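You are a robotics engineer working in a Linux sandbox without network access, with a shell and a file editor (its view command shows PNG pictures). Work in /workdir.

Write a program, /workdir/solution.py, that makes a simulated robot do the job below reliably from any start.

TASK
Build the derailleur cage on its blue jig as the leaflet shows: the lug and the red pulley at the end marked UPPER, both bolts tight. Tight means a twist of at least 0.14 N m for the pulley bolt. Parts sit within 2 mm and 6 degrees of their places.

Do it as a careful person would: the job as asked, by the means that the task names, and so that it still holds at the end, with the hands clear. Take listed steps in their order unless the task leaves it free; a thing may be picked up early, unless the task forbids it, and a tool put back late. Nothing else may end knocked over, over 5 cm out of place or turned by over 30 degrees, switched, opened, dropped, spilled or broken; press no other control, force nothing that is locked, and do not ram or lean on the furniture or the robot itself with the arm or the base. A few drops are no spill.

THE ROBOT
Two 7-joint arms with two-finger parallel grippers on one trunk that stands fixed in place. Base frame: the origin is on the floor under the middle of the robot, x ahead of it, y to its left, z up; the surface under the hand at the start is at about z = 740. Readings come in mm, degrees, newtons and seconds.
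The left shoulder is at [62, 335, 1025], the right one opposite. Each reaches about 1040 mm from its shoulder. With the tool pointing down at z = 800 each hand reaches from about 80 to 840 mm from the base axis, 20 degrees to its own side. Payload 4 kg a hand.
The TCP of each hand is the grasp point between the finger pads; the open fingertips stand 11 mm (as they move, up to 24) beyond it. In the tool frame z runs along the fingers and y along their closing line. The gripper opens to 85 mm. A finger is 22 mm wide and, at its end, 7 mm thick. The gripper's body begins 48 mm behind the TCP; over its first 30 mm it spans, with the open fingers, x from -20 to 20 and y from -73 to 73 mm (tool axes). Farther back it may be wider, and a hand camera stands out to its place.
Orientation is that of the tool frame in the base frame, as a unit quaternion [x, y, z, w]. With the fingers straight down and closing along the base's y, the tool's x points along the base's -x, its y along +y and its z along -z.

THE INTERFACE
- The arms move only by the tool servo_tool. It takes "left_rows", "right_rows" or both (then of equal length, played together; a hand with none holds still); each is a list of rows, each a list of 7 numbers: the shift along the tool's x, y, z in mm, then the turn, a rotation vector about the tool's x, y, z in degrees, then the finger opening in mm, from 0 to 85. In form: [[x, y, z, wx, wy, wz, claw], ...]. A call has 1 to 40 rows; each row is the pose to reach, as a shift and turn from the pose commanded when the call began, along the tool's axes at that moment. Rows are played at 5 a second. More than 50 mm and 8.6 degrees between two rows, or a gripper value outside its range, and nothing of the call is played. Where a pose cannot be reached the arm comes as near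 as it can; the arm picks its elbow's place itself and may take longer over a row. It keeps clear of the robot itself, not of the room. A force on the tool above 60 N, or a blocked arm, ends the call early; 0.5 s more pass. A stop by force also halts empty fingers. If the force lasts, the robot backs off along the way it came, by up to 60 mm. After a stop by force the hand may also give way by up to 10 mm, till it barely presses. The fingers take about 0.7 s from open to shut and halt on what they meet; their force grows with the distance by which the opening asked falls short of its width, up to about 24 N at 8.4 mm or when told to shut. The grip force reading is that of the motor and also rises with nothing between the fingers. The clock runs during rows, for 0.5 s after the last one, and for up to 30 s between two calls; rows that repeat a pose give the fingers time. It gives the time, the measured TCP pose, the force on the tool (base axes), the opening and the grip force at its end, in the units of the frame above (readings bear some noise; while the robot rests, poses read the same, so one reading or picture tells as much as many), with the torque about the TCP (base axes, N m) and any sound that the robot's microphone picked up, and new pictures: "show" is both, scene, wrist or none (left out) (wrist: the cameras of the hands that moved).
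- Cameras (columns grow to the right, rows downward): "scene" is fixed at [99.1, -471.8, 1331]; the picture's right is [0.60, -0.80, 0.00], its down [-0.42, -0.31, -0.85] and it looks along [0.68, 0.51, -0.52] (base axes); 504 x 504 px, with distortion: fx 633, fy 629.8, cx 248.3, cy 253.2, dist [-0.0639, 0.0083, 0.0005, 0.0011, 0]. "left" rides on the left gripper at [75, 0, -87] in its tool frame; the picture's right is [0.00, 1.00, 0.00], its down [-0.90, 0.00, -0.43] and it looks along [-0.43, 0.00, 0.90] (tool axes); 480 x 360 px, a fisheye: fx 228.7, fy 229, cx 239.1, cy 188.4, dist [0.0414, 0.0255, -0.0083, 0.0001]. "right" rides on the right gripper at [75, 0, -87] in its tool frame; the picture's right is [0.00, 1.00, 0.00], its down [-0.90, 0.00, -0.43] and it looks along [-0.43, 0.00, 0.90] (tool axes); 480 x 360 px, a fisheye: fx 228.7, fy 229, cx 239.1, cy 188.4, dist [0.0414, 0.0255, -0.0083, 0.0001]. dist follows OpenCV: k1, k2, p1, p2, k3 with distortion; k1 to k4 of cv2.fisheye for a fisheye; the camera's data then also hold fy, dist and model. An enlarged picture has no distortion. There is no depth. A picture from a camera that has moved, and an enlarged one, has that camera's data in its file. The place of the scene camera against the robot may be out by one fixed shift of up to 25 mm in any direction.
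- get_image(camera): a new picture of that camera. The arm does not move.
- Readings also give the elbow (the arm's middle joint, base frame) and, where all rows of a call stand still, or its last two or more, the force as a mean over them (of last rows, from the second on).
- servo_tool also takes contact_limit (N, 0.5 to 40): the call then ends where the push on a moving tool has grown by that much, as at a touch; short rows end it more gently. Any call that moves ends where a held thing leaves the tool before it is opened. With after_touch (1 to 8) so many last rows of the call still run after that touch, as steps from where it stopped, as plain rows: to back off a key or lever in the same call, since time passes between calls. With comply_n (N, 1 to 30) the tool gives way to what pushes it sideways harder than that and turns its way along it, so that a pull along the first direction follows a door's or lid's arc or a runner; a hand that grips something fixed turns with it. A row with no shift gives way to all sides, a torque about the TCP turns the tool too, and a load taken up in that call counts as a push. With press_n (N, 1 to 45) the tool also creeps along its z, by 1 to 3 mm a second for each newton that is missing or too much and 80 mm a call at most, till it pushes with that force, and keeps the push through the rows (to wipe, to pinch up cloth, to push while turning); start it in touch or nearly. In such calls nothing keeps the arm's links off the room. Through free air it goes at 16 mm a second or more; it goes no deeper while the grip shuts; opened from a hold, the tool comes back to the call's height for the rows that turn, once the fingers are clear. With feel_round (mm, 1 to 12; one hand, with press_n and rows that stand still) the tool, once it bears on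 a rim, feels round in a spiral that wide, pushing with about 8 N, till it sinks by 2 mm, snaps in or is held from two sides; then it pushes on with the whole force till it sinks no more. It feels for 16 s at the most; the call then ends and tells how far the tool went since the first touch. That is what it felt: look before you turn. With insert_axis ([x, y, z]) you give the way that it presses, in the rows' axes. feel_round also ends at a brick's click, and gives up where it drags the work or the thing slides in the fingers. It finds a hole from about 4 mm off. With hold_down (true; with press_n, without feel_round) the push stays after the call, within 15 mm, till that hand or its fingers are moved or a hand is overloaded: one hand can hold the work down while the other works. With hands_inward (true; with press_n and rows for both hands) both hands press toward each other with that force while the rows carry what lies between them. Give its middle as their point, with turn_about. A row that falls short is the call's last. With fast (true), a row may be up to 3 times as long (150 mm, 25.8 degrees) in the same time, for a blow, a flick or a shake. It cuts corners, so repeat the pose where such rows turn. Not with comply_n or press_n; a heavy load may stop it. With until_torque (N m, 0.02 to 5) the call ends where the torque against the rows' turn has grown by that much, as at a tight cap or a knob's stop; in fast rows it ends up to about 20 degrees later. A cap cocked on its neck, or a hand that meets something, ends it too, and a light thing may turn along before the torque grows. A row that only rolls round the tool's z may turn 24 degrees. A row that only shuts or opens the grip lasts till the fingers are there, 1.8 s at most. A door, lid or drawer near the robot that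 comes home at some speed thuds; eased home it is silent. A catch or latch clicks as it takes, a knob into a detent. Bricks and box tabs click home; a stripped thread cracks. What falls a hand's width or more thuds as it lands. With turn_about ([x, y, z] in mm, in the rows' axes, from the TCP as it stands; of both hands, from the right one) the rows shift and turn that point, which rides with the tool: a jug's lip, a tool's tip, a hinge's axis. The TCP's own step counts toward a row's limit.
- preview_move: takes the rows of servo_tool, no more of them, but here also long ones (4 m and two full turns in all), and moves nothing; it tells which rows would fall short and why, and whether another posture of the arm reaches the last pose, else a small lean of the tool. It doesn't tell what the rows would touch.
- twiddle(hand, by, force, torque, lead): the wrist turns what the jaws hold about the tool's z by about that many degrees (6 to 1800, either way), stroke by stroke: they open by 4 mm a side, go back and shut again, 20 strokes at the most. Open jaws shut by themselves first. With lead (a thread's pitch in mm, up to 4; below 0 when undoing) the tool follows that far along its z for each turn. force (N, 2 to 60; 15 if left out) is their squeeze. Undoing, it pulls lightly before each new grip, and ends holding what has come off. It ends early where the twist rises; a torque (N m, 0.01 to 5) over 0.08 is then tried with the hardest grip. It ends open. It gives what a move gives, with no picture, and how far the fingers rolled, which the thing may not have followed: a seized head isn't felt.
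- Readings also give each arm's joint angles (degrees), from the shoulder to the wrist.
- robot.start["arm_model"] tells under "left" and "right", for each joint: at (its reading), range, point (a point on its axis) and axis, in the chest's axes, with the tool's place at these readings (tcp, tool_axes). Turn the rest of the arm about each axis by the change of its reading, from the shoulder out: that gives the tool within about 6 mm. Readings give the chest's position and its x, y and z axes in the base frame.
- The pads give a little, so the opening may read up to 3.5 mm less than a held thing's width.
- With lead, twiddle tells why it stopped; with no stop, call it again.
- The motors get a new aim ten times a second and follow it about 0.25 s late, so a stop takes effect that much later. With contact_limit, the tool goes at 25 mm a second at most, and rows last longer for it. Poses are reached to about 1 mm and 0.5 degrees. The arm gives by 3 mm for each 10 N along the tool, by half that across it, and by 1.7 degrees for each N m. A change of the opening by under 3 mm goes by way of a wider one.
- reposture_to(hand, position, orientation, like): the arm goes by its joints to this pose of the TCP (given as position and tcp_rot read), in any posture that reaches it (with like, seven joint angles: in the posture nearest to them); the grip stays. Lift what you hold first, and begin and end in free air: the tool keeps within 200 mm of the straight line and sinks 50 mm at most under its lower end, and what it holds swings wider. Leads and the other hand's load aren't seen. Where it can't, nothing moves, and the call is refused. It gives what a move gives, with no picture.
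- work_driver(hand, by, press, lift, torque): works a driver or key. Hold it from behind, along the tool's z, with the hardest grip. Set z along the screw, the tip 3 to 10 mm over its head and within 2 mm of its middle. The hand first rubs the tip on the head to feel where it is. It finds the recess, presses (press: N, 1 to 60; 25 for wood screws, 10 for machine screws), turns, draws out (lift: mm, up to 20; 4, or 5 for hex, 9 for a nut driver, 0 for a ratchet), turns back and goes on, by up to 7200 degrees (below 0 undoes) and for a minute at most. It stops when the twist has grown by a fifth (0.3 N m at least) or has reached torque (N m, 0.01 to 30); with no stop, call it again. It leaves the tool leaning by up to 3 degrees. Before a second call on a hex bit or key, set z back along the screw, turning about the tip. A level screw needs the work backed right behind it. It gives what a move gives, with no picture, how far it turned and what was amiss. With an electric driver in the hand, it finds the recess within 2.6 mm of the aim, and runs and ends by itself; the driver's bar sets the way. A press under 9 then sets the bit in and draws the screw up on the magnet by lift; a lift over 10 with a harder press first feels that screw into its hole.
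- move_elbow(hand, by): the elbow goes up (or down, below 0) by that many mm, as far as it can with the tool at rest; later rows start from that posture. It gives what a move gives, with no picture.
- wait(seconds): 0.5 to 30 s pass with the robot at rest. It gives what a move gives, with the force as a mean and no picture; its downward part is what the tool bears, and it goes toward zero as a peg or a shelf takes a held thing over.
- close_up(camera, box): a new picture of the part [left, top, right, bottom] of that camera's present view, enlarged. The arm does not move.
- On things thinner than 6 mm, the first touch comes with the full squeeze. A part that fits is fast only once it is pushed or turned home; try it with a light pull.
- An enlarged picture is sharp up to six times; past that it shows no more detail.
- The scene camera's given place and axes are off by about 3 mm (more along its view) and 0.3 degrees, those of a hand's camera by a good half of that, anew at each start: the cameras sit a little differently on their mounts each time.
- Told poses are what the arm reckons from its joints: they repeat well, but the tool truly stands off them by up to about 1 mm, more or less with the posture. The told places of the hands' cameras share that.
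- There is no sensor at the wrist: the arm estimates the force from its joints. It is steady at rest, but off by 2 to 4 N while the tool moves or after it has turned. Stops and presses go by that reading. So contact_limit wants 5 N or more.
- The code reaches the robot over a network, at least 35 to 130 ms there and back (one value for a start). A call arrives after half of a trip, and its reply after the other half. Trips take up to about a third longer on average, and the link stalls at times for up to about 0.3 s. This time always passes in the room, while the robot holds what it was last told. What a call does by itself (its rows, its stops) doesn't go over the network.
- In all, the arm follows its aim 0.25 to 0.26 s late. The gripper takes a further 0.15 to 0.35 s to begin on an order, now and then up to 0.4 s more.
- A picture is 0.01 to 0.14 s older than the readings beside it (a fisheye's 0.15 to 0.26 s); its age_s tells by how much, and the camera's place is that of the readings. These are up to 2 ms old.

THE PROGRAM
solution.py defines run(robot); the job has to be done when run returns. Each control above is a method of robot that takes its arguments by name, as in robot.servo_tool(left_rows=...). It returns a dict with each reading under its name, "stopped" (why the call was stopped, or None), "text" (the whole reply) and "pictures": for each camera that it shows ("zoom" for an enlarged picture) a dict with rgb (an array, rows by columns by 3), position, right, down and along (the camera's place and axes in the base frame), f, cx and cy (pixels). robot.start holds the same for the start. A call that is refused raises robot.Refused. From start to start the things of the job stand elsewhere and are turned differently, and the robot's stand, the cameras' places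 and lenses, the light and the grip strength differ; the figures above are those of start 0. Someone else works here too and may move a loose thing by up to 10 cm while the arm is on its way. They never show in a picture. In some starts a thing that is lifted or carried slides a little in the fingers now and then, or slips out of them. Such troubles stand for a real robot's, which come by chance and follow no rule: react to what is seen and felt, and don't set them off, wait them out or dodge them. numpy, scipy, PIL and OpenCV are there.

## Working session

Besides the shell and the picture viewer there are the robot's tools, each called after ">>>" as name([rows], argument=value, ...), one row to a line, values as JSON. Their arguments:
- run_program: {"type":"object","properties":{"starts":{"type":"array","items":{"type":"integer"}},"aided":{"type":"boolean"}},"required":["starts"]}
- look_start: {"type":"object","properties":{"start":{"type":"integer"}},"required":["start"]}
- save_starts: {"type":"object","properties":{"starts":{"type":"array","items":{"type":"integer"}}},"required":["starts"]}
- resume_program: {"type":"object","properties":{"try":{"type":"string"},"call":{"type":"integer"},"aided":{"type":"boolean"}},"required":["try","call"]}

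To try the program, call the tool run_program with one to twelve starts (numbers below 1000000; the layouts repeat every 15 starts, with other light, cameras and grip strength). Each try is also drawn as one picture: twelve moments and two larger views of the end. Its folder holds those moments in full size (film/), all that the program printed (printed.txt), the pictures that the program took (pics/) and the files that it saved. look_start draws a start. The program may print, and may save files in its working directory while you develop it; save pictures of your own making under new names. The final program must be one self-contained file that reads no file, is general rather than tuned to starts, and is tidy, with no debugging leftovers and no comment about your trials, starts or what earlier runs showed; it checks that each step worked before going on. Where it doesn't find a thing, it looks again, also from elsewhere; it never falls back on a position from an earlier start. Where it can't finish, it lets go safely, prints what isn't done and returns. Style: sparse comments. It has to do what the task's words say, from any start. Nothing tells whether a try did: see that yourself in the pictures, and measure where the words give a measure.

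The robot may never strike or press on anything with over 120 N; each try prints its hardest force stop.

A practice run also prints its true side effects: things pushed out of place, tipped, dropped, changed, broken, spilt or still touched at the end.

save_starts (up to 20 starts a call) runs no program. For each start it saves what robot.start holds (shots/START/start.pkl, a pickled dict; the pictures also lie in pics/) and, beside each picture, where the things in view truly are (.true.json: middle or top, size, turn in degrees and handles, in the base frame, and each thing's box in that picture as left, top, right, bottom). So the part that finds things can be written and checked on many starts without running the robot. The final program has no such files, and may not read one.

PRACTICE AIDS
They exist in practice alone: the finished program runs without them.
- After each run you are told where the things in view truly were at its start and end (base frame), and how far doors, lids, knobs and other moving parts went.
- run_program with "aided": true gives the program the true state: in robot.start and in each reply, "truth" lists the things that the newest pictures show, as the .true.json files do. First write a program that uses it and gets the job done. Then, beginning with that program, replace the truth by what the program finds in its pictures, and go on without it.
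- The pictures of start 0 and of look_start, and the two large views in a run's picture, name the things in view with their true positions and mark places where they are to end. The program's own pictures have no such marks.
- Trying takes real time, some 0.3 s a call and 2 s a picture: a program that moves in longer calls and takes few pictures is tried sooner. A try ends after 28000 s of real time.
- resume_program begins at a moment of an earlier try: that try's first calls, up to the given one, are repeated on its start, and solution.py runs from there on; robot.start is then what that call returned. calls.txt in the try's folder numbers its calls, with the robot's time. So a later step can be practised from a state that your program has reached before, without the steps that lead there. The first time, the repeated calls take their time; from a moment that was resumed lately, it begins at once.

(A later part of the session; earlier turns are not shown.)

```bash
cd /workdir && cat src/a_geom.py src/b_view.py src/c_arm.py
```

```text
"""Builds the derailleur cage on its jig. Lengths are in mm, angles in degrees."""
from collections import namedtuple
from contextlib import suppress
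from copy import copy
from functools import lru_cache
from itertools import cycle, product

import cv2
import numpy as np
from scipy.spatial.transform import Rotation

EX, EY, EZ = np.eye(3)


def vec(*values):
    return np.array(values, float)


def unit(v):
    v = np.asarray(v, float)
    return v / np.maximum(np.linalg.norm(v, axis=-1, keepdims=True), 1e-12)


def norm(v):
    return float(np.linalg.norm(v))


def gap(a, b):
    return norm(np.asarray(a)[:2] - np.asarray(b)[:2])


def at_height(p, z):
    return vec(p[0], p[1], z)


def rot(turn):
    return cv2.Rodrigues(np.radians(np.asarray(turn, float)))[0]


def turn_of(R):
    return Rotation.from_matrix(R).as_rotvec(degrees=True)


def heading(v):
    return float(np.degrees(np.arctan2(v[1], v[0])))


def level(yaw):
    return vec(np.cos(np.radians(yaw)), np.sin(np.radians(yaw)), 0)


def wrap(angle, period=360.):
    return (angle + period / 2) % period - period / 2


def tilt_of(axis):
    return float(np.degrees(np.arccos(np.clip(axis[2], -1, 1))))


def tipping(pose, tilt):
    """The turn that brings a pose's axis to this tilt."""
    return rot(unit(np.cross(pose.axis, EZ)) * (tilt_of(pose.axis) - tilt))


def tool_axes(yaw, lean=0.):
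    """Fingers down, the camera on the side `yaw`; with `lean` the tips swing out to that side."""
    return rot(yaw * EZ) @ rot(-lean * EY) @ np.diag([1., -1., -1.])


class Pose:
    def __init__(self, p=(0, 0, 0), R=np.eye(3)):
        self.p, self.R = np.array(p, float), np.array(R, float)

    def __matmul__(self, other):
        return Pose(self(other.p), self.R @ other.R)

    def __call__(self, points):
        return np.asarray(points, float) @ self.R.T + self.p

    def local(self, points):
        return (np.asarray(points, float) - self.p) @ self.R

    def inverse(self):
        return Pose(-self.p @ self.R, self.R.T)

    def shifted(self, by):
        return Pose(self.p + by, self.R)

    def nudged(self, step):
        return Pose(self.p + step[:3], rot(step[3:6]) @ self.R)

    @property
    def yaw(self):
        return heading(self.R[:, 0])

    @property
    def axis(self):
        return self.R[:, 2]


# ---------------------------------------------------------------- pictures and edge fitting

class View:
    """A picture with its lens and the pose of its camera."""

    def __init__(self, picture, pose=None, hand=None, opening=0.):
        self.hand, self.opening = hand, opening
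        self.rgb = np.asarray(picture['rgb'])
        self.pose = pose or told_pose(picture)
        self.f = vec(picture['f'], picture.get('fy', picture['f']))
        self.centre = vec(picture['cx'], picture['cy'])
        self.dist = picture.get('dist')
        self.fisheye = picture.get('model') == 'fisheye'
        self.size = vec(self.rgb.shape[1], self.rgb.shape[0])
        self._cache = {}

    def _bend(self, angle):
        k = self.dist
        return 1 + angle ** 2 * (k[0] + angle ** 2 * (k[1] + angle ** 2 * (k[2] + angle ** 2 * k[3])))

    def project(self, points):
        v = self.pose.local(points)
        if self.fisheye:
            r = np.maximum(np.linalg.norm(v[..., :2], axis=-1, keepdims=True), 1e-9)
            angle = np.minimum(np.arctan2(r, v[..., 2:]), 1.6)
            return v[..., :2] / r * angle * self._bend(angle) * self.f + self.centre
        xy = v[..., :2] / np.maximum(v[..., 2:], 1e-3)
        if self.dist is not None:
            r2 = np.minimum((xy ** 2).sum(-1, keepdims=True), 2)
            xy = xy * (1 + r2 * (self.dist[0] + r2 * self.dist[1]))
        return xy * self.f + self.centre

    def rays(self, pixels):
        xy = seen = (np.asarray(pixels, float) - self.centre) / self.f
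        if self.fisheye:
            angle = r = np.maximum(np.linalg.norm(seen, axis=-1, keepdims=True), 1e-9)
            for _ in range(8):
                angle = r / self._bend(angle)
            xy = seen / r * np.tan(np.minimum(angle, 1.5))
        elif self.dist is not None:
            for _ in range(5):
                r2 = (xy ** 2).sum(-1, keepdims=True)
                xy = seen / (1 + r2 * (self.dist[0] + r2 * self.dist[1]))
        return unit(np.concatenate([xy, np.ones_like(xy[..., :1])], -1)) @ self.pose.R.T

    def on_plane(self, pixels, z):
        rays = self.rays(pixels)
        return self.pose.p + rays * (z - self.pose.p[2]) / np.minimum(rays[..., 2:], -1e-3)

    def inside(self, pixels, margin=0):
        return np.all((pixels >= margin) & (pixels <= self.size - 1 - margin), axis=-1)

    def shows(self, points):
        """Which points the camera's own gripper leaves in sight."""
        points = np.asarray(points, float)
        clear = np.ones(points.shape[:-1], bool)
        if self.hand is not None:
            eye = self.hand.local(self.pose.p)
            way = self.hand.local(points) - eye + 1e-9
            for low, high in gripper_boxes(self.opening):
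                a, b = (low - eye) / way, (high - eye) / way
                enter, leave = np.minimum(a, b).max(-1), np.maximum(a, b).min(-1)
                clear &= (enter > leave) | (enter > 1) | (leave < 0)
        return clear

    def scale(self, point):
        """Pixels per mm at a point."""
        return self.f[0] / self.pose.local(point)[2]

    def soft(self, sigma):
        if sigma not in self._cache:
            self._cache[sigma] = smooth(16 * np.sqrt(self.rgb + np.float32(8)), sigma)
        return self._cache[sigma]

    def edges(self, sigma, floor):
        """Edge directions as doubled angles: near unit length on edges whose contrast exceeds the floor."""
        if (sigma, floor) not in self._cache:
            dx, dy = (cv2.Sobel(self.soft(sigma), -1, *order, scale=sigma / 8) for order in ((1, 0), (0, 1)))
            xx, yy, xy = (cv2.transform(a * b, np.ones((1, 3))) for a, b in ((dx, dx), (dy, dy), (dx, dy)))
            ridge = cv2.dilate(xx + yy, np.ones((2 * round(3 * sigma) + 1,) * 2, np.uint8))
            energy = np.maximum(xx + yy, .45 * ridge) + np.float32(floor ** 2)
            self._cache[sigma, floor] = np.dstack([xx - yy, 2 * xy]) / energy[..., None]
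        return self._cache[sigma, floor]

    def by_hue(self):
        """The picture without shadows and gleams: bright where it is less brown."""
        view, rgb = copy(self), smooth(self.rgb, .8) + (12, 0, 6)
        grey = np.clip(230 + 260 * np.log(rgb[..., 2] / rgb[..., 0]), 0, 255)
        view.rgb, view._cache = np.dstack([grey] * 3).astype(np.uint8), {}
        return view

    def from_above(self, centre, half, pitch):
        """The picture turned to look straight down, `pitch` mm a pixel at the centre, and which pixels it holds."""
        size = np.round(2 * np.ones(2) * half / pitch).astype(int)
        offset = (centre - self.pose.p) / pitch
        lens = dict(f=-offset[2], cx=size[0] // 2 - offset[0], cy=size[1] // 2 + offset[1])
        top = View(dict(lens, rgb=np.zeros(size[::-1])), Pose(self.pose.p, np.diag([1., -1., -1.])))
        points = top.on_plane(np.dstack(np.meshgrid(*map(np.arange, size))), centre[2])
        pixels = self.project(points)
        top.rgb = sample(self.rgb, pixels)
        clear = cv2.resize(self.shows(points[::4, ::4]).astype(np.float32), tuple(map(int, size)))
        return top, self.inside(pixels, 3) & (clear > .99)


def told_pose(picture):
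    axes = np.array([picture['right'], picture['down'], picture['along']], float).T
    return Pose(picture['position'], Rotation.from_matrix(axes).as_matrix())


def sample(image, pixels):
    flat = np.asarray(pixels, np.float32).reshape(-1, pixels.shape[-2], 2)
    values = cv2.remap(image, flat, None, cv2.INTER_LINEAR, borderMode=cv2.BORDER_REPLICATE)
    return values.reshape(pixels.shape[:-1] + image.shape[2:])


def smooth(image, sigma):
    return cv2.GaussianBlur(np.asarray(image, np.float32), (0, 0), sigma)


def line(a, b, count, outward):
    """Edges are rows of a point, a tangent and the direction out of the thing."""
    a, b = vec(*a), vec(*b)
    points = a + (b - a) * np.linspace(0, 1, count)[:, None]
    return np.hstack([points, np.tile(unit(b - a), (count, 1)), np.tile(outward, (count, 1))])


def arc(centre, radius, count, start=0., end=None, hole=False, u=EX, v=EY):
    angles = np.linspace(start, start + 360, count, endpoint=False) if end is None else np.linspace(start, end, count)
    cos, sin = np.cos(np.radians(angles))[:, None], np.sin(np.radians(angles))[:, None]
    radial = cos * u + sin * v
    return np.hstack([vec(*centre) + radius * radial, cos * v - sin * u, -radial if hole else radial])


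def placed(edges, pose):
    return np.hstack([pose(edges[:, :3]), edges[:, 3:6] @ pose.R.T, edges[:, 6:] @ pose.R.T])


def edge_pixels(view, edges):
    pixels = view.project(edges[:, :3])
    along = unit(view.project(edges[:, :3] + .05 * edges[:, 3:6]) - pixels)
    across = np.c_[-along[:, 1], along[:, 0]]
    outward = (across * (view.project(edges[:, :3] + .05 * edges[:, 6:]) - pixels)).sum(1)
    return pixels, across * np.where(outward < 0, -1, 1)[:, None]


def find_edges(field, pixels, across, reach):
    """The strongest step near each pixel: a fall outward in a one-channel field, any change in a colour one."""
    steps = np.linspace(-reach, reach, 2 * int(max(reach * 2, 6)) + 1)
    probes = pixels[:, None] + steps[None, :, None] * across[:, None]
    change = sample(field, probes - across[:, None]) - sample(field, probes + across[:, None])
    if change.ndim == 3:
        change = np.linalg.norm(change, axis=2)
    left, mid, right = change[:, :-2], change[:, 1:-1], change[:, 2:]
    peaks = np.where((mid >= left) & (mid >= right), mid, 0)
    best = (peaks * (1 - .5 * (steps[1:-1] / reach) ** 2)).argmax(1)
    left, mid, right, strength = (a[np.arange(len(best)), best] for a in (left, mid, right, peaks))
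    between = np.clip(.5 * (right - left) / np.maximum(2 * mid - left - right, 1e-6), -.5, .5)
    return steps[best + 1] + between * (steps[1] - steps[0]), strength


def fit_pose(sights, outline, pose, spread, reaches=(1.2, .7, .4, .25), floor=3.):
    """Moves a pose until the outline lies on edges in the (view, field) pairs; gives it and the share that fits."""
    start, total, share = pose, np.zeros(6), 0.
    stiffness = np.diag(1 / np.maximum(np.asarray(spread, float), 1e-4) ** 2)
    for reach in reaches:
        slopes, offsets, found = [], [], []
        for view, field in sights:
            edges = placed(outline(pose.local(view.pose.p)), pose)
            pixels, across = edge_pixels(view, edges)
            keep = view.inside(pixels, 4) & view.shows(edges[:, :3])
            if not keep.any():
                continue
            points, pixels, across = edges[keep, :3], pixels[keep], across[keep]
            scale = view.scale(points.mean(0))
            offset, strength = find_edges(field, pixels, across, max(reach * scale, 2.))
            moves = [*np.eye(3), *(np.radians(np.cross(e, points - pose.p)) for e in np.eye(3))]
            slopes.append(np.stack([((view.project(points + .1 * m) - pixels) * across).sum(1) * 10 for m in moves], 1))
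            offsets.append(offset)
            found.append(strength > floor)
        if not slopes:
            return pose, 0.
        slopes, offsets, found = np.vstack(slopes), np.concatenate(offsets), np.concatenate(found)
        step, width = np.zeros(6), max(reach * scale, 2.)
        for width in (width, width / 2, max(width / 4, 1.), max(width / 4, 1.)):
            weight = found / (1 + ((offsets - slopes @ step) / width) ** 2) ** 2 * min(1., 30 / len(found))
            step = np.linalg.solve(slopes.T * weight @ slopes + stiffness,
                                   slopes.T * weight @ offsets - stiffness @ total)
        total = total + step
        pose = start.nudged(total)
        share = float(np.mean(found & (abs(offsets - slopes @ step) < 1.3))) * min(1., len(found) / 12)
    return pose, share


def template(view, outline, pose):
    """The pixels of the outline that are in sight, and their doubled angles."""
    edges = placed(outline(pose.local(view.pose.p)), pose)
    pixels, across = edge_pixels(view, edges)
    keep = view.inside(pixels) & view.shows(edges[:, :3])
    x, y = across[keep].T
    return pixels[keep], np.c_[x * x - y * y, 2 * x * y]


def slide_search(view, outline, poses, span, floor=5.):
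    """Slides each pose on its level to where the picture's edges agree best; gives each with its score, up to 1."""
    scale = view.scale(poses[0].p)
    sigma = float(max(round(.22 * scale), 1))
    field = view.edges(sigma, floor)
    ticks = np.linspace(-1, 1, 2 * int(span * scale / sigma + 2) + 1) * span * scale
    shifts = np.stack(np.meshgrid(ticks, ticks), -1).reshape(-1, 1, 2)
    results = []
    for pose in poses:
        pixels, angles = template(view, outline, pose)
        if len(pixels) < 8:
            results.append((0., pose))
            continue
        scores = np.einsum('spk,pk->s', sample(field, pixels + shifts), angles) / len(pixels)
        point = view.on_plane(view.project(pose.p) + shifts[scores.argmax(), 0], pose.p[2])
        results.append((float(scores.max()), Pose(point, pose.R)))
    return results


def best_of(scored):
    return max(scored, key=lambda entry: entry[0])


def sightings(view, outline, attitudes, z, pitch, floor, least):
    """Scans a whole picture for an outline in any of these attitudes; gives scores and poses on the level z."""
    corners = view.on_plane(view.size * [[0, .5], [1, .5], [.5, 0], [.5, 1]], z)
    low, high = corners.min(0), corners.max(0)
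    top, held = view.from_above((low + high) / 2, np.minimum(high - low, 600)[:2] / 2, pitch)
    field = top.edges(1.2, floor) * held[..., None]
    best, which = np.zeros(held.shape, np.float32), np.zeros(held.shape, int)
    for index, R in enumerate(attitudes):
        pose = Pose((low + high) / 2, R)
        pixels, angles = template(top, outline, pose)
        cells = np.round(pixels - top.project(pose.p)).astype(int)
        reach = abs(cells).max()
        kernel = np.zeros((2 * reach + 1, 2 * reach + 1, 2), np.float32)
        np.add.at(kernel, (cells[:, 1] + reach, cells[:, 0] + reach), angles / len(cells))
        score = sum(cv2.filter2D(field[..., k], -1, kernel[..., k], borderType=cv2.BORDER_CONSTANT) for k in (0, 1))
        which[score > best] = index
        best = np.maximum(best, score)
    peaks = (best > least) & (best == cv2.dilate(best, np.ones((15, 15), np.uint8)))
    return [(float(best[row, column]), Pose(top.on_plane((column, row), z), attitudes[which[row, column]]))
            for row, column in np.argwhere(peaks)]


def bright_spots(view, z):
    """Outlines, on the level z, of the spots that are brighter or more golden than their surroundings."""
    shrink = 1 / (1.5 * view.scale(view.on_plane(view.size / 2, z)))
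    small = cv2.resize(view.rgb, None, fx=shrink, fy=shrink, interpolation=cv2.INTER_AREA)

    def features(rgb):
        green, blue = np.log(rgb[..., 1] + 20), np.log(rgb[..., 2] + 20)
        return np.dstack([green, blue, green - blue])
    small = cv2.medianBlur(cv2.copyMakeBorder(small, *[13] * 4, cv2.BORDER_REFLECT), 27)[13:-13, 13:-13]
    around = cv2.dilate(features(small.astype(np.float32)), np.ones((5, 5), np.uint8))
    excess = (features(smooth(view.rgb, .8)) - cv2.resize(around, view.rgb.shape[1::-1])).max(2)
    spots = []
    for least in (.17, .3):
        mask = cv2.morphologyEx((excess > least).astype(np.uint8), cv2.MORPH_CLOSE, np.ones((5, 5), np.uint8))
        for contour in outer_contours(mask):
            if cv2.contourArea(contour) > 30 and view.inside(contour, 2).all():
                spots.append(view.on_plane(contour[:, 0], z))
    return [spot[:, :2].astype(np.float32) for spot in spots if view.shows(spot.mean(0))]


def outer_contours(mask):
    return cv2.findContours(mask.astype(np.uint8), cv2.RETR_EXTERNAL, cv2.CHAIN_APPROX_NONE)[0]


def crossing(eyes, points):
    """The place nearest to the lines from these eyes through these points, and how far they miss it."""
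    squashes = [np.eye(3) - np.outer(ray, ray) for ray in unit(np.subtract(points, eyes))]
    place = np.linalg.lstsq(sum(squashes), sum(s @ eye for s, eye in zip(squashes, eyes)), rcond=None)[0]
    return place, max(norm(s @ (place - eye)) for s, eye in zip(squashes, eyes))


def colour_sights(views):
    return [(view, view.soft(1.)) for view in views]


# ---------------------------------------------------------------- the hands

WIDE_OPEN = 85.
CAMERA_MOUNT = Pose([75, 0, -87], rot(-25.47 * EY) @ rot(90 * EZ))


def tip_length(opening):
    """How far the fingertips stand beyond the TCP."""
    return np.sqrt(57.2 ** 2 - (opening / 2 - 5.6) ** 2) - 32.6


def gripper_boxes(opening):
    half, tip = opening / 2, tip_length(opening)
    boxes = [((-30, -45, -110), (30, 45, -60)), ((-21, -25, -60), (21, 25, -47))]
    for side in (-1, 1):
        for width, inner, outer, back, front in ((11.2, half + .2, half + 7.5, tip - 38, tip + .2),
                                                 (8, half + 7, half + 15, tip - 38, tip - 6),
                                                 (16, half * .85, half + 24, tip - 55, tip - 38),
                                                 (20, half * .5, half + 30, -60, tip - 55)):
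            low, high = sorted((side * inner, side * outer))
            boxes.append(((-width, low, back), (width, high, front)))
    return [(vec(*low), vec(*high)) for low, high in boxes]


def finger_edges(side):
    """Dark-to-light edges of an open finger's pad, in the tool frame."""
    y, tip, heel, half, corner = 42.84, 11.1, -26.58, 10.92, 4.93
    flat, rim = half - corner, vec(np.cos(.6), 0, np.sin(.6)) * corner
    edges = np.vstack([
        line((-half, y, heel + 2), (-half, y, tip - corner), 24, -EY),
        arc((-flat, y, tip - corner), corner, 6, 0, 90, u=-EX, v=EZ),
        line((-flat, y, tip), (flat, y, tip), 12, EZ),
        line(rim + (flat, y + 1.5, tip - corner), rim + (flat, y + 6, tip - corner), 14, EX),
        line((half, y + 1.74, heel + 1), (half, y + 1.74, tip - corner), 20, EY),
        line((half, y + 6.81, heel + 1), (half, y + 6.81, tip - 14), 14, -EY),
        line((-half, y + .5, heel), (-half, y + 3.5, heel), 10, -EX)])
    return edges * np.tile([1, side, 1], 3)


class Arm:
    def __init__(self, robot, name):
        self.robot, self.name = robot, name
        self.side = 1 if name == 'left' else -1
        model = robot.start['arm_model'][name]
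        self.shoulder = Pose(robot.start['chest position'], np.array(robot.start['chest axes']).T)(model['point'][1])
        self.lens = View(robot.start['pictures'][name], CAMERA_MOUNT)
        self.read(robot.start)
        self.told_offset = self.pose.local(robot.start['pictures'][name]['position'])
        self.aim, self.doubt, self.claw = self.pose, .2, WIDE_OPEN
        self.parked, self.calibrated, self.held = False, False, None

    @staticmethod
    def yaw_of(R):
        return wrap(heading(R[:, 1]) + 90)

    @property
    def yaw(self):
        """The commanded yaw, counted on past half a turn as the last joint is wound."""
        wound = -self.side * self.joints[6]
        return wound + wrap(self.yaw_of(self.aim.R) - wound)

    @property
    def load(self):
        """The pose of what the fingers hold."""
        return self.pose @ self.held.pose

    @property
    def twisted(self):
        return abs(self.joints[2]) > 50

    def read(self, reply):
        def value(key):
            return reply[f'{self.name}_{key}']
        self.reply = reply
        self.pose = Pose(value('position'), Rotation.from_quat(value('tcp_rot')).as_matrix())
        self.force, self.torque = vec(*value('contact_force')), vec(*value('ft_torque'))
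        self.opening, self.elbow, self.joints = value('opening'), vec(*value('elbow')), vec(*value('joint angles'))
        return reply

    def untwist(self):
        """Brings the elbow back over the line from shoulder to wrist; the hand has to be in free air."""
        bearing = heading(self.aim.p - self.shoulder)
        like = [-self.side * bearing, 20, 0, 100, 0, 60, float(self.side * (bearing - self.yaw))]
        with suppress(self.robot.Refused):
            self.read(self.robot.reposture_to(hand=self.name, position=self.aim.p.tolist(), like=like,
                                              orientation=Rotation.from_matrix(self.aim.R).as_quat().tolist()))
            self.aim, self.doubt = self.pose, 1.
        note('untwisted', self.name, self.joints)  #D

    def play(self, poses, claws, pressing=False, **options):
        """Rows are relative to the commanded pose, so that is tracked through the scatter of the readings."""
        start = self.aim
        rows = [[*map(float, start.local(pose.p)), *map(float, turn_of(start.R.T @ pose.R)), float(claw)]
                for pose, claw in zip(poses, claws)]
        reply = self.read(self.robot.servo_tool(**{f'{self.name}_rows': np.round(rows, 4).tolist()}, **options))
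        self.aim, self.claw = poses[-1], claws[-1]
        self.doubt += (norm(self.aim.p - start.p) / 200) ** 2 + .01
        if reply['stopped'] and 'press_n' not in options:
            way = unit(self.aim.p - start.p)
            self.aim = self.aim.shifted(way * (way @ (self.pose.p - self.aim.p)))
        shift, turn = self.pose.p - self.aim.p, turn_of(self.pose.R @ self.aim.R.T)
        if 'press_n' in options or norm(turn) > 1.5 or norm(shift) > (8 if pressing else 2):
            self.aim, self.doubt = self.pose, 1.
        elif not pressing and not reply['stopped'] and norm(self.aim.p - start.p) > 1:
            gain = self.doubt = self.doubt / (1 + self.doubt)
            self.aim = self.aim.nudged(np.r_[gain * shift, .3 * turn * (norm(rows[-1][3:6]) > 1)])
        return reply

    def path(self, goals, step):
        poses, at, yaw = [], self.aim, self.yaw
        for goal in goals:
            turn = self.yaw_of(goal.R) - yaw if norm(goal.R - at.R) > 1e-6 else 0.
            first = rot(-yaw * EZ) @ at.R
            swing = turn_of(rot(-(yaw + turn) * EZ) @ goal.R @ first.T)
            count = int(np.ceil(max(norm(goal.p - at.p) / step, np.hypot(turn, norm(swing)) / 7.8, 1e-3)))
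            for t in np.arange(1, count + 1) / count:
                poses.append(Pose(at.p + t * (goal.p - at.p), rot((yaw + t * turn) * EZ) @ rot(t * swing) @ first))
            at, yaw = goal, yaw + turn
        return poses

    def move(self, *goals, claw=None, step=35., settle=0, **options):
        """Goes through the goals; tells whether it arrived."""
        poses = self.path(goals, step) + [goals[-1]] * settle
        while poses:
            count = 1
            while count < min(40, len(poses)) and norm(turn_of(self.aim.R.T @ poses[count].R)) < 165:
                count += 1
            if self.play(poses[:count], [self.claw if claw is None else claw] * count, **options)['stopped']:
                return False
            poses = self.path(poses[count:count + 1], step + 3) + poses[count + 1:]
        return norm(self.pose.p - goals[-1].p) < 2.5

    def shift(self, by, **options):
        return self.move(self.aim.shifted(by), **options)

    def grip(self, *claws):
        self.play([self.aim] * len(claws), claws, pressing=True)

    def rest(self, seconds=.5):
        self.read(self.robot.wait(seconds=seconds))

    def view_of(self, picture):
        told = told_pose(picture)
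        R = told.R @ CAMERA_MOUNT.R.T
        self.told_offset += .15 * ((told.p - self.pose.p) @ R - self.told_offset)
        hand = Pose(told.p - R @ self.told_offset, R)
        return View(picture, hand @ self.lens.pose, hand, self.opening)

    def look(self):
        return self.view_of(self.robot.get_image(camera=self.name)['pictures'][self.name])

    def zoom(self, point, radius):
        local = self.pose.local(point)
        half = float(np.clip(radius / norm(local - self.lens.pose.p) * self.lens.f[0], 34, 130))
        middle = np.clip(self.lens.project(local), half, self.lens.size - half)
        box = np.round(np.r_[middle - half, middle + half]).tolist()
        return self.view_of(self.robot.close_up(camera=self.name, box=box)['pictures']['zoom'])

    def calibrate(self):
        """Finds how the camera sits on its mount from the outline of the open fingers."""
        grid = np.stack(np.meshgrid(*[np.arange(-6, 6.1, .5)] * 3), -1).reshape(-1, 3)
        sights, score = [], 0
        for side in (-1, 1):
            view = self.zoom(self.pose([0, 47 * side, -9]), 24)
            view.pose, view.hand = CAMERA_MOUNT, None
            grey = view.rgb.mean(2)
            edges = finger_edges(side)[::2]
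            across = 3 * edge_pixels(view, edges)[1]
            pixels, soft = view.project(edges[:, :3] + grid[:, None]), smooth(np.log(grey + 10), 2.5)
            score = score + np.clip(sample(soft, pixels + across) - sample(soft, pixels - across), -.1, .5).mean(1)
            sights.append((view, -smooth(grey, .8)))
        edges = np.vstack([finger_edges(-1), finger_edges(1)])
        fingers, share = fit_pose(sights, lambda eye: edges, Pose(grid[score.argmax()]),
                                  (3, 3, 3, .2, .2, .2), (.7, .4, .25, .25), 2.5)
        if share > .6:
            self.lens.pose, self.calibrated = fingers.inverse() @ CAMERA_MOUNT, True
        note('calibration', self.name, share, self.lens.pose.p - CAMERA_MOUNT.p, turn_of(fingers.R))  #D
```

```bash
cd /workdir && cat src/d_parts.py src/e_bench.py src/f_find.py
```

```text
# ---------------------------------------------------------------- shapes of the parts

POST_X, POST_TOP, POST_BORE = 46., 12.5, 2.21
PIN_X, PIN_TOP, JIG_SEAT, JIG_BASE = 11., 41.5, 34., 6.
JIG_HALF = (75., 35.)
TRAY_HALF, TRAY_TOP, TRAY_REST = (100., 80.), 8., 20.
BOLT_TIP, BOLT_LYING = -12., 78.5


def silhouette(contour, eye, low, high, chamfer):
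    """The edges at which a chamfered slab with this contour ends, seen from the eye."""
    outward = contour[:, 6:]
    above = eye[2] - (low + high) / 2 + 1e-6
    slope = -((eye - contour[:, :3]) * outward).sum(1) / above
    steep = abs(slope) < 1
    edges = contour.copy()
    edges[:, 2] = np.where(slope > 0, high - chamfer * steep, low + chamfer * steep)
    edges[:, :3] -= outward * chamfer * ~steep[:, None]
    edges[:, 6:] = unit(outward + slope[:, None] * EZ)
    return edges


def cylinder(eye, radius, low, high, chamfer, count=40, centre=(0, 0, 0)):
    edges = [silhouette(arc(centre, radius, count), eye, low, high, chamfer)]
    toward = unit(eye - centre)
    flank = int(norm(toward[:2]) * (high - low - 2 * chamfer) * count / (7 * radius))
    for side in (-1, 1) if flank > 1 else ():
        out = side * unit(np.cross(EZ, toward))
        foot = centre + radius * out
        edges.append(line(foot + (low + chamfer) * EZ, foot + (high - chamfer) * EZ, flank, out))
    return np.vstack(edges)


def bore(eye, centre, radius, half, chamfer, count):
    edges = silhouette(arc(centre, radius, count, hole=True), eye, -half, half, chamfer)
    way = eye - edges[:, :3]
    mouth = edges[:, :2] + way[:, :2] * (np.sign(eye[2]) * half - edges[:, 2:3]) / (way[:, 2:] + 1e-6)
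    return edges[np.linalg.norm(mouth - vec(*centre)[:2], axis=1) < radius + chamfer + .01]


def both_sides(x0, x1, y, count, hole=False):
    return np.vstack([line((x0, side * y, 0), (x1, side * y, 0), count, (-side if hole else side) * EY)
                      for side in (-1, 1)])


def shield_outline(eye):
    return np.vstack([cylinder(eye, 10, -.8, .8, .4, 60),
                      arc((0, 0, .8 * np.sign(eye[2])), 3.9, 16, hole=True)])


def bush_outline(eye):
    return np.vstack([cylinder(eye, 6, -2.5, 2.5, .45, 48), bore(eye, (0, 0, 0), 3.5, 2.5, .45, 20)])


def head_face(eye):
    return np.vstack([arc((0, 0, -.2), 3.85, 36), arc((0, 0, 0), 2.55, 24, hole=True)])


def head_outline(eye):
    return placed(head_face(eye), Pose(3 * EZ))


def shaft_outline(eye, length=50):
    out = level(heading(eye) + 90)
    return np.vstack([line(2.15 * way + 1.5 * EZ, 2.15 * way + length * EZ, length - 2, way) for way in (-out, out)])


def bit_outline(eye):
    return np.vstack([shaft_outline(eye, 14), arc((0, 0, 0), 2.1, 14, heading(eye) - 50, heading(eye) + 50)])


def bolt_outline(eye):
    """The flank of the head mirrors the table, so its end faces count wherever they show."""
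    facing = unit(eye)[2]
    shank = cylinder(eye, 2.45, BOLT_TIP, -2, .8, 24)
    way = eye - shank[:, :3]
    under_head = shank[:, :2] + way[:, :2] * (-2 - shank[:, 2:3]) / (way[:, 2:] + 1e-6)
    shank = shank[(shank[:, 2] < -3) & ((np.linalg.norm(under_head, axis=1) > 4.3) | (facing < 0))]
    if facing > .75:
        return np.vstack([shank, head_outline(eye)])
    if facing < -.5:
        return np.vstack([shank, arc((0, 0, -1.9), 4.05, 32, heading(eye) - 145, heading(eye) + 145)])
    return np.vstack([shank, cylinder(eye, 4.1, -2, 3, .35, 40)])


def pulley_outline(teeth, radius):
    tooth = [line((radius, -.7, 0), (radius, .7, 0), 2, EX)]
    for side in (-1, 1):
        tooth.append(line((radius - .8, 1.68 * side, 0), (radius - 3.2, 2.2 * side, 0), 2, unit((.22, side, 0))))
    root = level(180 / teeth)
    tooth.append(arc((radius - 2.2) * root, 4, 3, 150 + 180 / teeth, 210 + 180 / teeth, hole=True))
    contour = np.vstack([placed(np.vstack(tooth), Pose(R=rot(360 * k / teeth * EZ))) for k in range(teeth)])

    def outline(eye):
        return silhouette(contour, eye, -1.1, 1.1, .3)
    return outline


def tube_outline(eye):
    return arc((0, 0, 0), 3.5, 30, hole=True)


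def post_mouth(eye, centre=(0, 0, 0)):
    return arc(centre, POST_BORE, 30, hole=True)


OUTER_CONTOUR = np.vstack([both_sides(-28, 28, 10, 14), arc((-POST_X, 0, 0), 16, 30, 65, 295),
                           arc((POST_X, 0, 0), 16, 12, 10, 115), arc((62.8, -14.1, 0), 8, 12, -110, 30),
                           both_sides(21, 29, 2.6, 3, True), both_sides(-29, -21, 2.6, 3, True)])
INNER_CONTOUR = np.vstack([both_sides(-32, 32, 10, 14), arc((-POST_X, 0, 0), 13, 24, 70, 290),
                           arc((POST_X, 0, 0), 13, 24, -110, 110),
                           both_sides(8, 23, 2.6, 5, True), both_sides(-23, -8, 2.6, 5, True)])


def outer_outline(eye):
    edges = silhouette(OUTER_CONTOUR, eye, -1.5, 1.5, .35)
    mouths = [post_mouth(eye, (x, 0, POST_TOP)) for x in (-POST_X, POST_X) if unit(eye)[2] > .3]
    return np.vstack([edges, *mouths])


def inner_outline(eye):
    return np.vstack([silhouette(INNER_CONTOUR, eye, -1.5, 1.5, .35),
                      *(bore(eye, (side * POST_X, 0, 0), 3.6, 1.5, .35, 12) for side in (-1, 1))])


def slab_contour(half_length, half_width, count):
    ends = placed(both_sides(8 - half_width, half_width - 8, half_length, count), Pose(R=rot(90 * EZ)))
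    return np.vstack([both_sides(8 - half_length, half_length - 8, half_width, count), ends])


def jig_base_outline(eye):
    return silhouette(slab_contour(*JIG_HALF, 16), eye, 0, JIG_BASE, .5)


def tray_outline(eye):
    return silhouette(slab_contour(*TRAY_HALF, 20), eye, 0, TRAY_TOP, .5)


def jig_top_outline(eye):
    edges = []
    for side in (-1, 1):
        edges += [arc((side * POST_X, 0, JIG_SEAT), 11, 30), arc((side * PIN_X, 0, PIN_TOP), 1.65, 16),
                  cylinder(eye, 3, JIG_SEAT, PIN_TOP - 3, 0, 20, vec(side * PIN_X, 0, 0))]
    return np.vstack(edges)


class Solid:
    """A box, grown by a radius in its own x and y."""

    def __init__(self, pose, half, radius=0.):
        self.pose, self.half, self.radius = pose, vec(*half), radius

    def moved(self, pose):
        return Solid(pose @ self.pose, self.half, self.radius)

    def rim(self):
        ring = arc((0, 0, 0), self.radius, 24) if self.radius else both_sides(-self.half[0], *self.half[:2], 20)
        return self.pose(np.vstack([ring[:, :3] + side * self.half[2] * EZ for side in (-1, 1)]))

    def distance(self, points):
        x, y, z = np.moveaxis(abs(self.pose.local(points)) - self.half, -1, 0)
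        return corner_distance(corner_distance(x, y) - self.radius, z)


def corner_distance(a, b):
    return np.where((a > 0) & (b > 0), np.sqrt(a * a + b * b), np.maximum(a, b))


def disc(x, y, radius, low, high):
    return Solid(Pose((x, y, (low + high) / 2)), (0, 0, (high - low) / 2), radius)


def clearance(solids, points, enough=30.):
    """The distance from each point to the nearest solid, as far as it matters."""
    points = np.asarray(points, float)
    low, high = points.reshape(-1, 3).min(0), points.reshape(-1, 3).max(0)
    nearest = np.full(points.shape[:-1], enough)
    for solid in solids:
        if solid.distance((low + high) / 2) < norm(high - low) / 2 + enough:
            nearest = np.minimum(nearest, solid.distance(points))
    return nearest


def turned(period, step):
    return [rot(yaw * EZ) for yaw in np.arange(0, period - 1e-6, step)]


def tipped(tilts, step=30):
    return [rot(yaw * EZ) @ rot(tilt * EY) for tilt in tilts for yaw in range(0, 360, step)]


class Kind:
    """A sort of part. `under` is how far below its middle the fingertips may reach."""

    def __init__(self, name, outline, solids, width, under, resting, leaning=(), teeth=0):
        self.name, self.outline, self.solids, self.teeth = name, outline, solids, teeth
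        self.width, self.under, self.resting, self.leaning = width, under, resting, list(leaning)
        self.hull = np.vstack([solid.rim() for solid in solids])
        self.reach, self.foot = np.linalg.norm(self.hull, axis=1).max(), -self.hull[:, 2].min()
        self.is_large, self.is_plate = self.reach > 20, self.reach > 50
        self.contrast = 2. if self.is_plate else 3.5


def pulley(name, teeth, radius):
    return Kind(name, pulley_outline(teeth, radius), [disc(0, 0, radius, -1.1, 1.1), disc(0, 0, 9, -2.5, 2.5)],
                2 * radius, 11, turned(360 / teeth, 60 / teeth), teeth=teeth)


def plate_solids(boss):
    return [Solid(Pose(), (POST_X, 10, 1.5))] + [disc(x, 0, boss, -1.5, 1.5) for x in (-POST_X, POST_X)]


SHIELD = Kind('dust shield', shield_outline, [disc(0, 0, 10, -.85, .85)], 20, 4.3, [np.eye(3)],
              tipped((25, 45, 65)) + tipped((88,), 10))
BUSH = Kind('bush', bush_outline, [disc(0, 0, 6, -2.5, 2.5)], 12, 4, [np.eye(3)], tipped((40, 90)))
BOLT = Kind('bolt', bolt_outline, [disc(0, 0, 4, -3, 3), disc(0, 0, 2, BOLT_TIP, -3)], 8, 7.3,
            [np.eye(3), rot(180 * EX)], tipped((25, 55, 125, 155)) + tipped((BOLT_LYING,), 12))
BOLT_CORE = Kind('bolt', lambda eye: bolt_outline(eye) * np.r_[.8, .8, np.ones(7)], BOLT.solids, 8, 8,
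                 tipped((BOLT_LYING,), 12))
HEAD = Kind('bolt head', head_outline, BOLT.solids, 8, 1, [np.eye(3)])
DRIVER = Kind('driver', bit_outline, [disc(0, 0, 13.5, 64, 135.5), disc(0, 0, 2.5, 0, 64)], 26, 13, [np.eye(3)])
RED, PURPLE = pulley('red pulley', 11, 24.5), pulley('purple pulley', 13, 28.5)
OUTER = Kind('outer plate', outer_outline, plate_solids(16) + [disc(62.8, -14.1, 8, -1.5, 1.5)]
             + [disc(x, 0, 3, 1.5, POST_TOP) for x in (-POST_X, POST_X)], 20, 11, turned(360, 4))
INNER = Kind('inner plate', inner_outline, plate_solids(13), 20, 9, turned(180, 4),
             [R @ rot(35 * EX) for R in turned(360, 4)])


class Part:
    def __init__(self, kind, pose):
        self.kind, self.pose = kind, pose

    @property
    def solids(self):
        return [solid.moved(self.pose) for solid in self.kind.solids]

    @property
    def bottom(self):
        return self.pose(self.kind.hull)[:, 2].min()


# ---------------------------------------------------------------- the jig, the trays and what stands around

TABLE = 740.
DRIVER_TUBE, TUBE_TOP, TUBE_DEPTH = (70., -48.), 53.5, 45.
JIG = [Solid(Pose(), (17, 7.5, JIG_SEAT)), *(disc(x, 0, 11, 0, JIG_SEAT) for x in (-POST_X, POST_X))]
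PARTS_TRAY = [*(disc(-72, y, 5.6, 0, TRAY_REST) for y in (-57, -19, 19, 57)),
              *(disc(-38, y, 5, 0, TRAY_REST) for y in (-40, 40)),
              *(disc(10, y, 9, 0, TRAY_REST) for y in (-38, 40)),
              *(disc(68, y, 4, 0, 23) for y in (15, 55)), disc(*DRIVER_TUBE, 10, 0, TUBE_TOP)]
PLATE_TRAY = [Solid(Pose((x, y, 0)), (half, 3.8, TRAY_REST)) for x, half in ((-50, 20), (45, 15.5)) for y in (-27, 27)]


class Trouble(Exception):
    """A setback that another attempt may overcome."""


class Stuck(Exception):
    """The job cannot go on."""


def cool_patches(view, centre, half, excess, known=()):
    """Outlines of the large areas that are bluer than the wood, each with whether it is darker too."""
    top, held = view.from_above(centre, half, 2.)
    if held.mean() < .05:
        return []
    rgb = smooth(top.rgb, .8) + 10
    coolness = np.log(rgb[..., 2] / rgb[..., 0])
    mask = held & (coolness > np.percentile(coolness[held], 25) + excess)
    mask &= (rgb[..., 0] < 255) | (rgb[..., 2] > 230)
    wood = np.median(rgb[..., 0][held & ~mask])
    mask &= clearance(known, top.on_plane(np.dstack(np.indices(mask.shape)[::-1]), centre[2])) > 8
    filled = np.zeros(mask.shape, np.uint8)
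    cv2.drawContours(filled, outer_contours(mask), -1, 1, -1)
    patches, neck = [], np.ones((15, 15), np.uint8)
    for core in outer_contours(cv2.erode(filled, neck)):
        inside = cv2.dilate(cv2.drawContours(np.zeros_like(filled), [core], -1, 1, -1), neck) > 0
        patches.append((top.on_plane(outer_contours(inside)[0][:, 0], centre[2])[:, :2].astype(np.float32),
                        np.median(rgb[..., 0][inside]) < .7 * wood))
    return patches


def rectangle(patch):
    middle, sides, yaw = cv2.minAreaRect(patch)
    return Pose((*middle, TABLE), rot((yaw + 90 * (sides[1] > sides[0])) * EZ)), vec(max(sides), min(sides)) / 2


def slabs(views, centre, window, half, excesses):
    """Rough poses of the rectangles of that size."""
    found = []
    for view in views:
        for excess in excesses:
            for patch, _ in cool_patches(view, centre, window, excess):
                pose, size = rectangle(patch)
                found.append((norm(size - half), pose))
    poses = []
    for error, pose in sorted(found, key=lambda entry: entry[0]):
        if error < 11 and all(gap(pose.p, other.p) > 30 for other in poses):
            poses.append(pose)
    return poses


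def fit_slab(views, outline, pose):
    return fit_pose(colour_sights(views), outline, pose, (9, 9, .01, .01, .01, 5), (6, 4, 2, 1.2), 8.)[0]


def brightness(views, points):
    values = [sample(view.rgb, view.project(points))[view.shows(points)] for view in views]
    return float(np.vstack([*values, np.zeros((1, 3))]).mean())


def labelled_end_first(views, base):
    """The jig's frame: seen from the side of the labels, UPPER (x) is on the left."""
    labels = np.array([(x * side, y, JIG_BASE) for side in (-1, 1) for x in range(32, 62, 2) for y in range(19, 29)])
    frames = [base, base @ Pose(R=rot(180 * EZ))]
    return max(frames, key=lambda frame: brightness(views, frame(labels)))


def neighbour_solids(patch, dark, toward):
    """A long edge that faces the work is the foot of a standing card; another dark patch is a tray of tall things."""
    hull = cv2.approxPolyDP(cv2.convexHull(patch), 4, True)[:, 0]
    corners = np.c_[hull, np.full(len(hull), TABLE)]
    a, b = max(zip(corners, np.roll(corners, -1, 0)), key=lambda edge: np.cross(edge[1] - toward, edge[0] - toward)[2])
    if norm(b - a) > 250:
        frame = Pose((a + b) / 2, rot(heading(b - a) * EZ) @ rot(-20 * EX))
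        return [Solid(frame @ Pose((0, 75, 140)), (norm(b - a) / 2 + 8, 75, 146))]
    pose, half = rectangle(patch)
    return [Solid(pose, (*half, 120))] if dark else []


class Bench:
    """What is known to stand where."""

    def __init__(self, jig, plate_tray, parts_tray, views):
        self.jig, self.plate_tray, self.parts_tray = jig, plate_tray, parts_tray
        self.loose, self.fitted, self.neighbours, self.failed_poses = [], {}, [], []
        self.place_fixtures()
        own = np.array([slab.pose.p + 10 * EZ for slab in self.slabs])
        for view in views:
            for patch, dark in cool_patches(view, jig.p + 100 * EX, vec(250, 480), .25, self.slabs):
                self.neighbours += [s for s in neighbour_solids(patch, dark, jig.p) if s.distance(own).min() > 70]
        self.place_fixtures()

    def place_fixtures(self):
        jig, trays = self.jig, (self.plate_tray, self.parts_tray)
        self.slabs = [Solid(jig, (*JIG_HALF, JIG_BASE))] + [Solid(tray, (*TRAY_HALF, TRAY_TOP)) for tray in trays]
        self.fixed = self.slabs + self.neighbours + [Solid(Pose(jig.p - 50 * EZ), (2000, 2000, 50))]
        for frame, solids in zip((jig, *trays), (JIG, PLATE_TRAY, PARTS_TRAY)):
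            self.fixed += [solid.moved(frame) for solid in solids]
        self.tube_mouth = self.parts_tray((*DRIVER_TUBE, TUBE_TOP))
        self.driver = Part(DRIVER, Pose(self.tube_mouth - TUBE_DEPTH * EZ)).solids
        self.screws = [disc(*(slab.half[:2] - 7.5) * (x, y), 4, 0, slab.half[2] + 2).moved(slab.pose)
                       for slab in self.slabs for x in (-1, 1) for y in (-1, 1)]

    def solids(self, loose=True, without=None):
        parts = [*self.fitted.values(), *(self.loose if loose else [])]
        return self.fixed + self.driver + [solid for part in parts if part is not without for solid in part.solids]

    def seated(self, kind, end):
        return next(part for step, part in self.fitted.items() if (step.kind, step.end) == (kind, end))

    def seat(self, step):
        return self.jig @ Pose((step.end * POST_X, 0, JIG_SEAT + 1.5 + step.seat))

    def missing(self, kind):
        return sum(step.kind is kind and step not in self.fitted for step in STEPS)

    def free_spot(self):
        spots = [self.jig((x, y, 0)) for y in (150, 110) for x in (0, -45, 45)]
        others = [solid for part in self.loose for solid in part.solids]
        return max(spots, key=lambda spot: clearance(others, spot, 80.))

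    def floor_at(self, point):
        return TABLE + max([0.] + [slab.half[2] for slab in self.slabs if slab.distance(at_height(point, TABLE)) < 0])


def recognise_bench(views):
    for pose in slabs(views, vec(640, 0, TABLE + JIG_BASE), vec(300, 550), JIG_HALF, (1., 1.15, 1.3)):
        jig = labelled_end_first(views, fit_slab(views, jig_base_outline, pose))
        rough = slabs(views, jig.p + TRAY_TOP * EZ, vec(250, 400), TRAY_HALF, (.3, .45))
        trays = [fit_slab(views, tray_outline, tray) for tray in rough if gap(tray.p, jig.p) < 260]
        if len(trays) == 2:
            trays = [Pose(tray.p, rot(wrap(tray.yaw, 180) * EZ)) for tray in trays]
            return Bench(jig, *sorted(trays, key=lambda tray: -jig.local(tray.p)[0]), views)
    return None


# ---------------------------------------------------------------- finding the parts

SEARCH_LEVEL, LIKELY, SURE = TABLE + 16, .52, .65


def upright(kind, R):
    """Of the attitudes that look alike, the one with the part's axis up."""
    return R @ rot(180 * EX) if R[2, 2] < 0 and kind not in (BOLT, BOLT_CORE, OUTER) else R


def levelled(R):
    return rot(heading(R[:, 0] + np.cross(R[:, 1], EZ)) * EZ)


def fit_part(views, kind, pose, spread):
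    pixel = 1 / min(view.scale(pose.p) for view in views)
    reaches = np.maximum((1.2, .7, .4, .25), pixel * vec(4, 3, 2, 2))
    return fit_pose(colour_sights(views), kind.outline, pose, spread, reaches)[0]


def agreement(views, kind, pose, span=.6):
    return float(np.mean([slide_search(view, kind.outline, [pose], span, kind.contrast)[0][0] for view in views]))


def settled(bench, kind, pose):
    """Puts a measured pose down on the surface next to it."""
    hull = pose(kind.hull)
    lowest = hull[hull[:, 2].argmin()]
    rise = min((height - lowest[2] for height in (TABLE, bench.floor_at(lowest), bench.floor_at(pose.p),
                                                  TABLE + TRAY_REST)), key=abs)
    return pose.shifted(rise * EZ) if -3 < rise < 6 else pose


def stable(bench, kind, pose):
    """Whether something bears the part; a tilted one needs that on both sides."""
    hull = pose(np.vstack([kind.hull, kind.hull * (.5, .5, 1)]))
    borne = hull[clearance(bench.solids(loose=False), hull) < 2.5]
    if len(borne) == 0 or not 7 < tilt_of(pose.axis) < 75:
        return len(borne) > 0
    return np.ptp(borne[:, 2]) > 5 and borne[:, 2].min() < TABLE + TRAY_TOP + 2


def matches(views, kind, poses, span):
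    """Scores and places at which each of these poses fits both pictures best."""
    found = []
    for (score, pose), (other_score, other) in zip(*(slide_search(view, kind.outline, poses, span, kind.contrast)
                                                     for view in views)):
        point, miss = crossing([view.pose.p for view in views], [pose.p, other.p])
        found.append((score + other_score - .2 * max(miss - .7, 0), Pose(point, pose.R)))
    return found


def triangulate(bench, views, kind, guess, span):
    """How well the part fits two pictures, and its pose."""
    attitudes = kind.resting + kind.leaning
    if kind.is_plate:
        attitudes = [rot((guess.yaw + turn) * EZ) @ R for R in attitudes if abs(R[0, 0]) > .9999
                     for turn in np.arange(-6, 7)]
    guesses = matches(views, kind, [Pose(guess.p, R) for R in attitudes], span)
    fits = []
    for flat in (True, False):
        ranked = sorted((guess for guess in guesses if (abs(guess[1].axis[2]) > .999) == flat), key=lambda g: -g[0])
        for _, guess in ranked[:2 if flat else 3]:
            pose = fit_part(views, kind, guess, (3, 3, 3, *[.01 if flat else 15] * 2, 5))
            lying = kind in (BOLT, BOLT_CORE) and 67 < tilt_of(pose.axis) < 100
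            pose.R = tipping(pose, BOLT_LYING) @ pose.R if lying else upright(kind, pose.R)
            if flat or 7 < tilt_of(pose.axis) < 173:
                seen, pose = pose, settled(bench, kind, pose)
                score = agreement(views, kind, seen) - .04 * (not flat) - .03 * max(norm(pose.p - seen.p) - 1.5, 0)
                faint = lying or kind is BOLT and pose.axis[2] < -.99
                fits.append((score + (.16 * faint if stable(bench, kind, pose) else -.15), pose))
    if kind is BOLT and bench.floor_at(guess.p) == TABLE:
        fits.append(triangulate(bench, [view.by_hue() for view in views], BOLT_CORE, guess, max(span, 6)))
    return best_of(fits)


def central(views, point):
    return min(views, key=lambda view: abs(view.project(point) - view.size / 2).max())


def large_hints(view, kind):
    attitudes = kind.resting + kind.leaning[:len(kind.leaning) // 2]
    hits = sightings(view, kind.outline, attitudes, SEARCH_LEVEL, kind.reach / 45, kind.contrast, .22)
    return sorted(hits, key=lambda hit: -hit[0])[:12]


def small_hints(spots, kind):
    """Spots of about the part's size, and the ends of larger ones, where it may touch something else."""
    hints = []
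    for spot in spots:
        pose, (long, short) = rectangle(spot)
        spare = long - kind.width / 2
        if -.15 * kind.width - 1 < spare < 12 and short > .12 * kind.width:
            for shift in (0, -spare, spare) if spare > 2.5 else (0,):
                place = at_height(pose(shift * EX), SEARCH_LEVEL)
                hints.append((short / long - abs(spare) / 3, Pose(place - kind.solids[0].half[2] * EZ)))
    return hints


def paired(bench, eyes, hints):
    """Where hints from two stations meet, the likeliest first."""
    places = []
    for score, pose in hints[0]:
        for other_score, other in hints[1]:
            if gap(pose.p, other.p) < 25:
                place, miss = crossing(eyes, [pose.p, other.p])
                if miss < 2.5 and -8 < place[2] - bench.floor_at(place) < 55:
                    places.append((score + other_score - .1 * miss, Pose(place, pose.R)))
    return [pose for _, pose in sorted(places, key=lambda entry: -entry[0])]


def inventory(bench, stations, wanted, mistaken):
    """The loose parts in the pictures from two stations: of each a wide picture, then enlarged ones."""
    spots = [[spot for view in views[1:] for spot in bright_spots(view, SEARCH_LEVEL)] for views in stations]
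    others = [*bench.fitted.values(), *(part for part in bench.loose if part.kind not in wanted)]
    known = bench.screws + [solid for part in others for solid in part.solids]
    found = []
    for kind, count in wanted.items():
        hints = [large_hints(views[0], kind) if kind.is_large else small_hints(seen, kind)
                 for views, seen in zip(stations, spots)]
        wrong = [part.pose.p for part in mistaken if part.kind is kind]
        tried = [place for place in wrong if sum(gap(place, other) < 3 for other in wrong) > 1]
        for guess in paired(bench, [views[0].pose.p for views in stations], hints):
            if count == 0 or len(tried) > 15:
                break
            if (any(gap(guess.p, place) < 3 for place in tried) or clearance(bench.fixed, guess.p) < -6
                    or clearance(known, guess.p + np.outer(np.arange(-3, 12), EZ)).min() < .5):
                continue
            tried.append(guess.p)
            views = [views[0] if kind.is_large else central(views[1:], guess.p) for views in stations]
            score, pose = triangulate(bench, views, kind, guess, 3 + kind.reach / 20)
            note('   seen', kind.name, pose.p, tilt_of(pose.axis), pose.yaw, score)  #D
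            if score > LIKELY and clearance(bench.fixed + known, pose.p) > 0:
                found.append((score, Part(kind, pose)))
                if score > SURE:
                    known, count = known + found[-1][1].solids, count - 1
    parts = []
    for _, part in sorted(found, key=lambda entry: -entry[0] - .2 * entry[1].kind.is_large):
        apart = all(clearance(other.solids, at_height(part.pose.p, other.pose.p[2])) > 0 for other in parts)
        if apart and sum(other.kind is part.kind for other in parts) < wanted[part.kind]:
            parts.append(part)
    return parts
```

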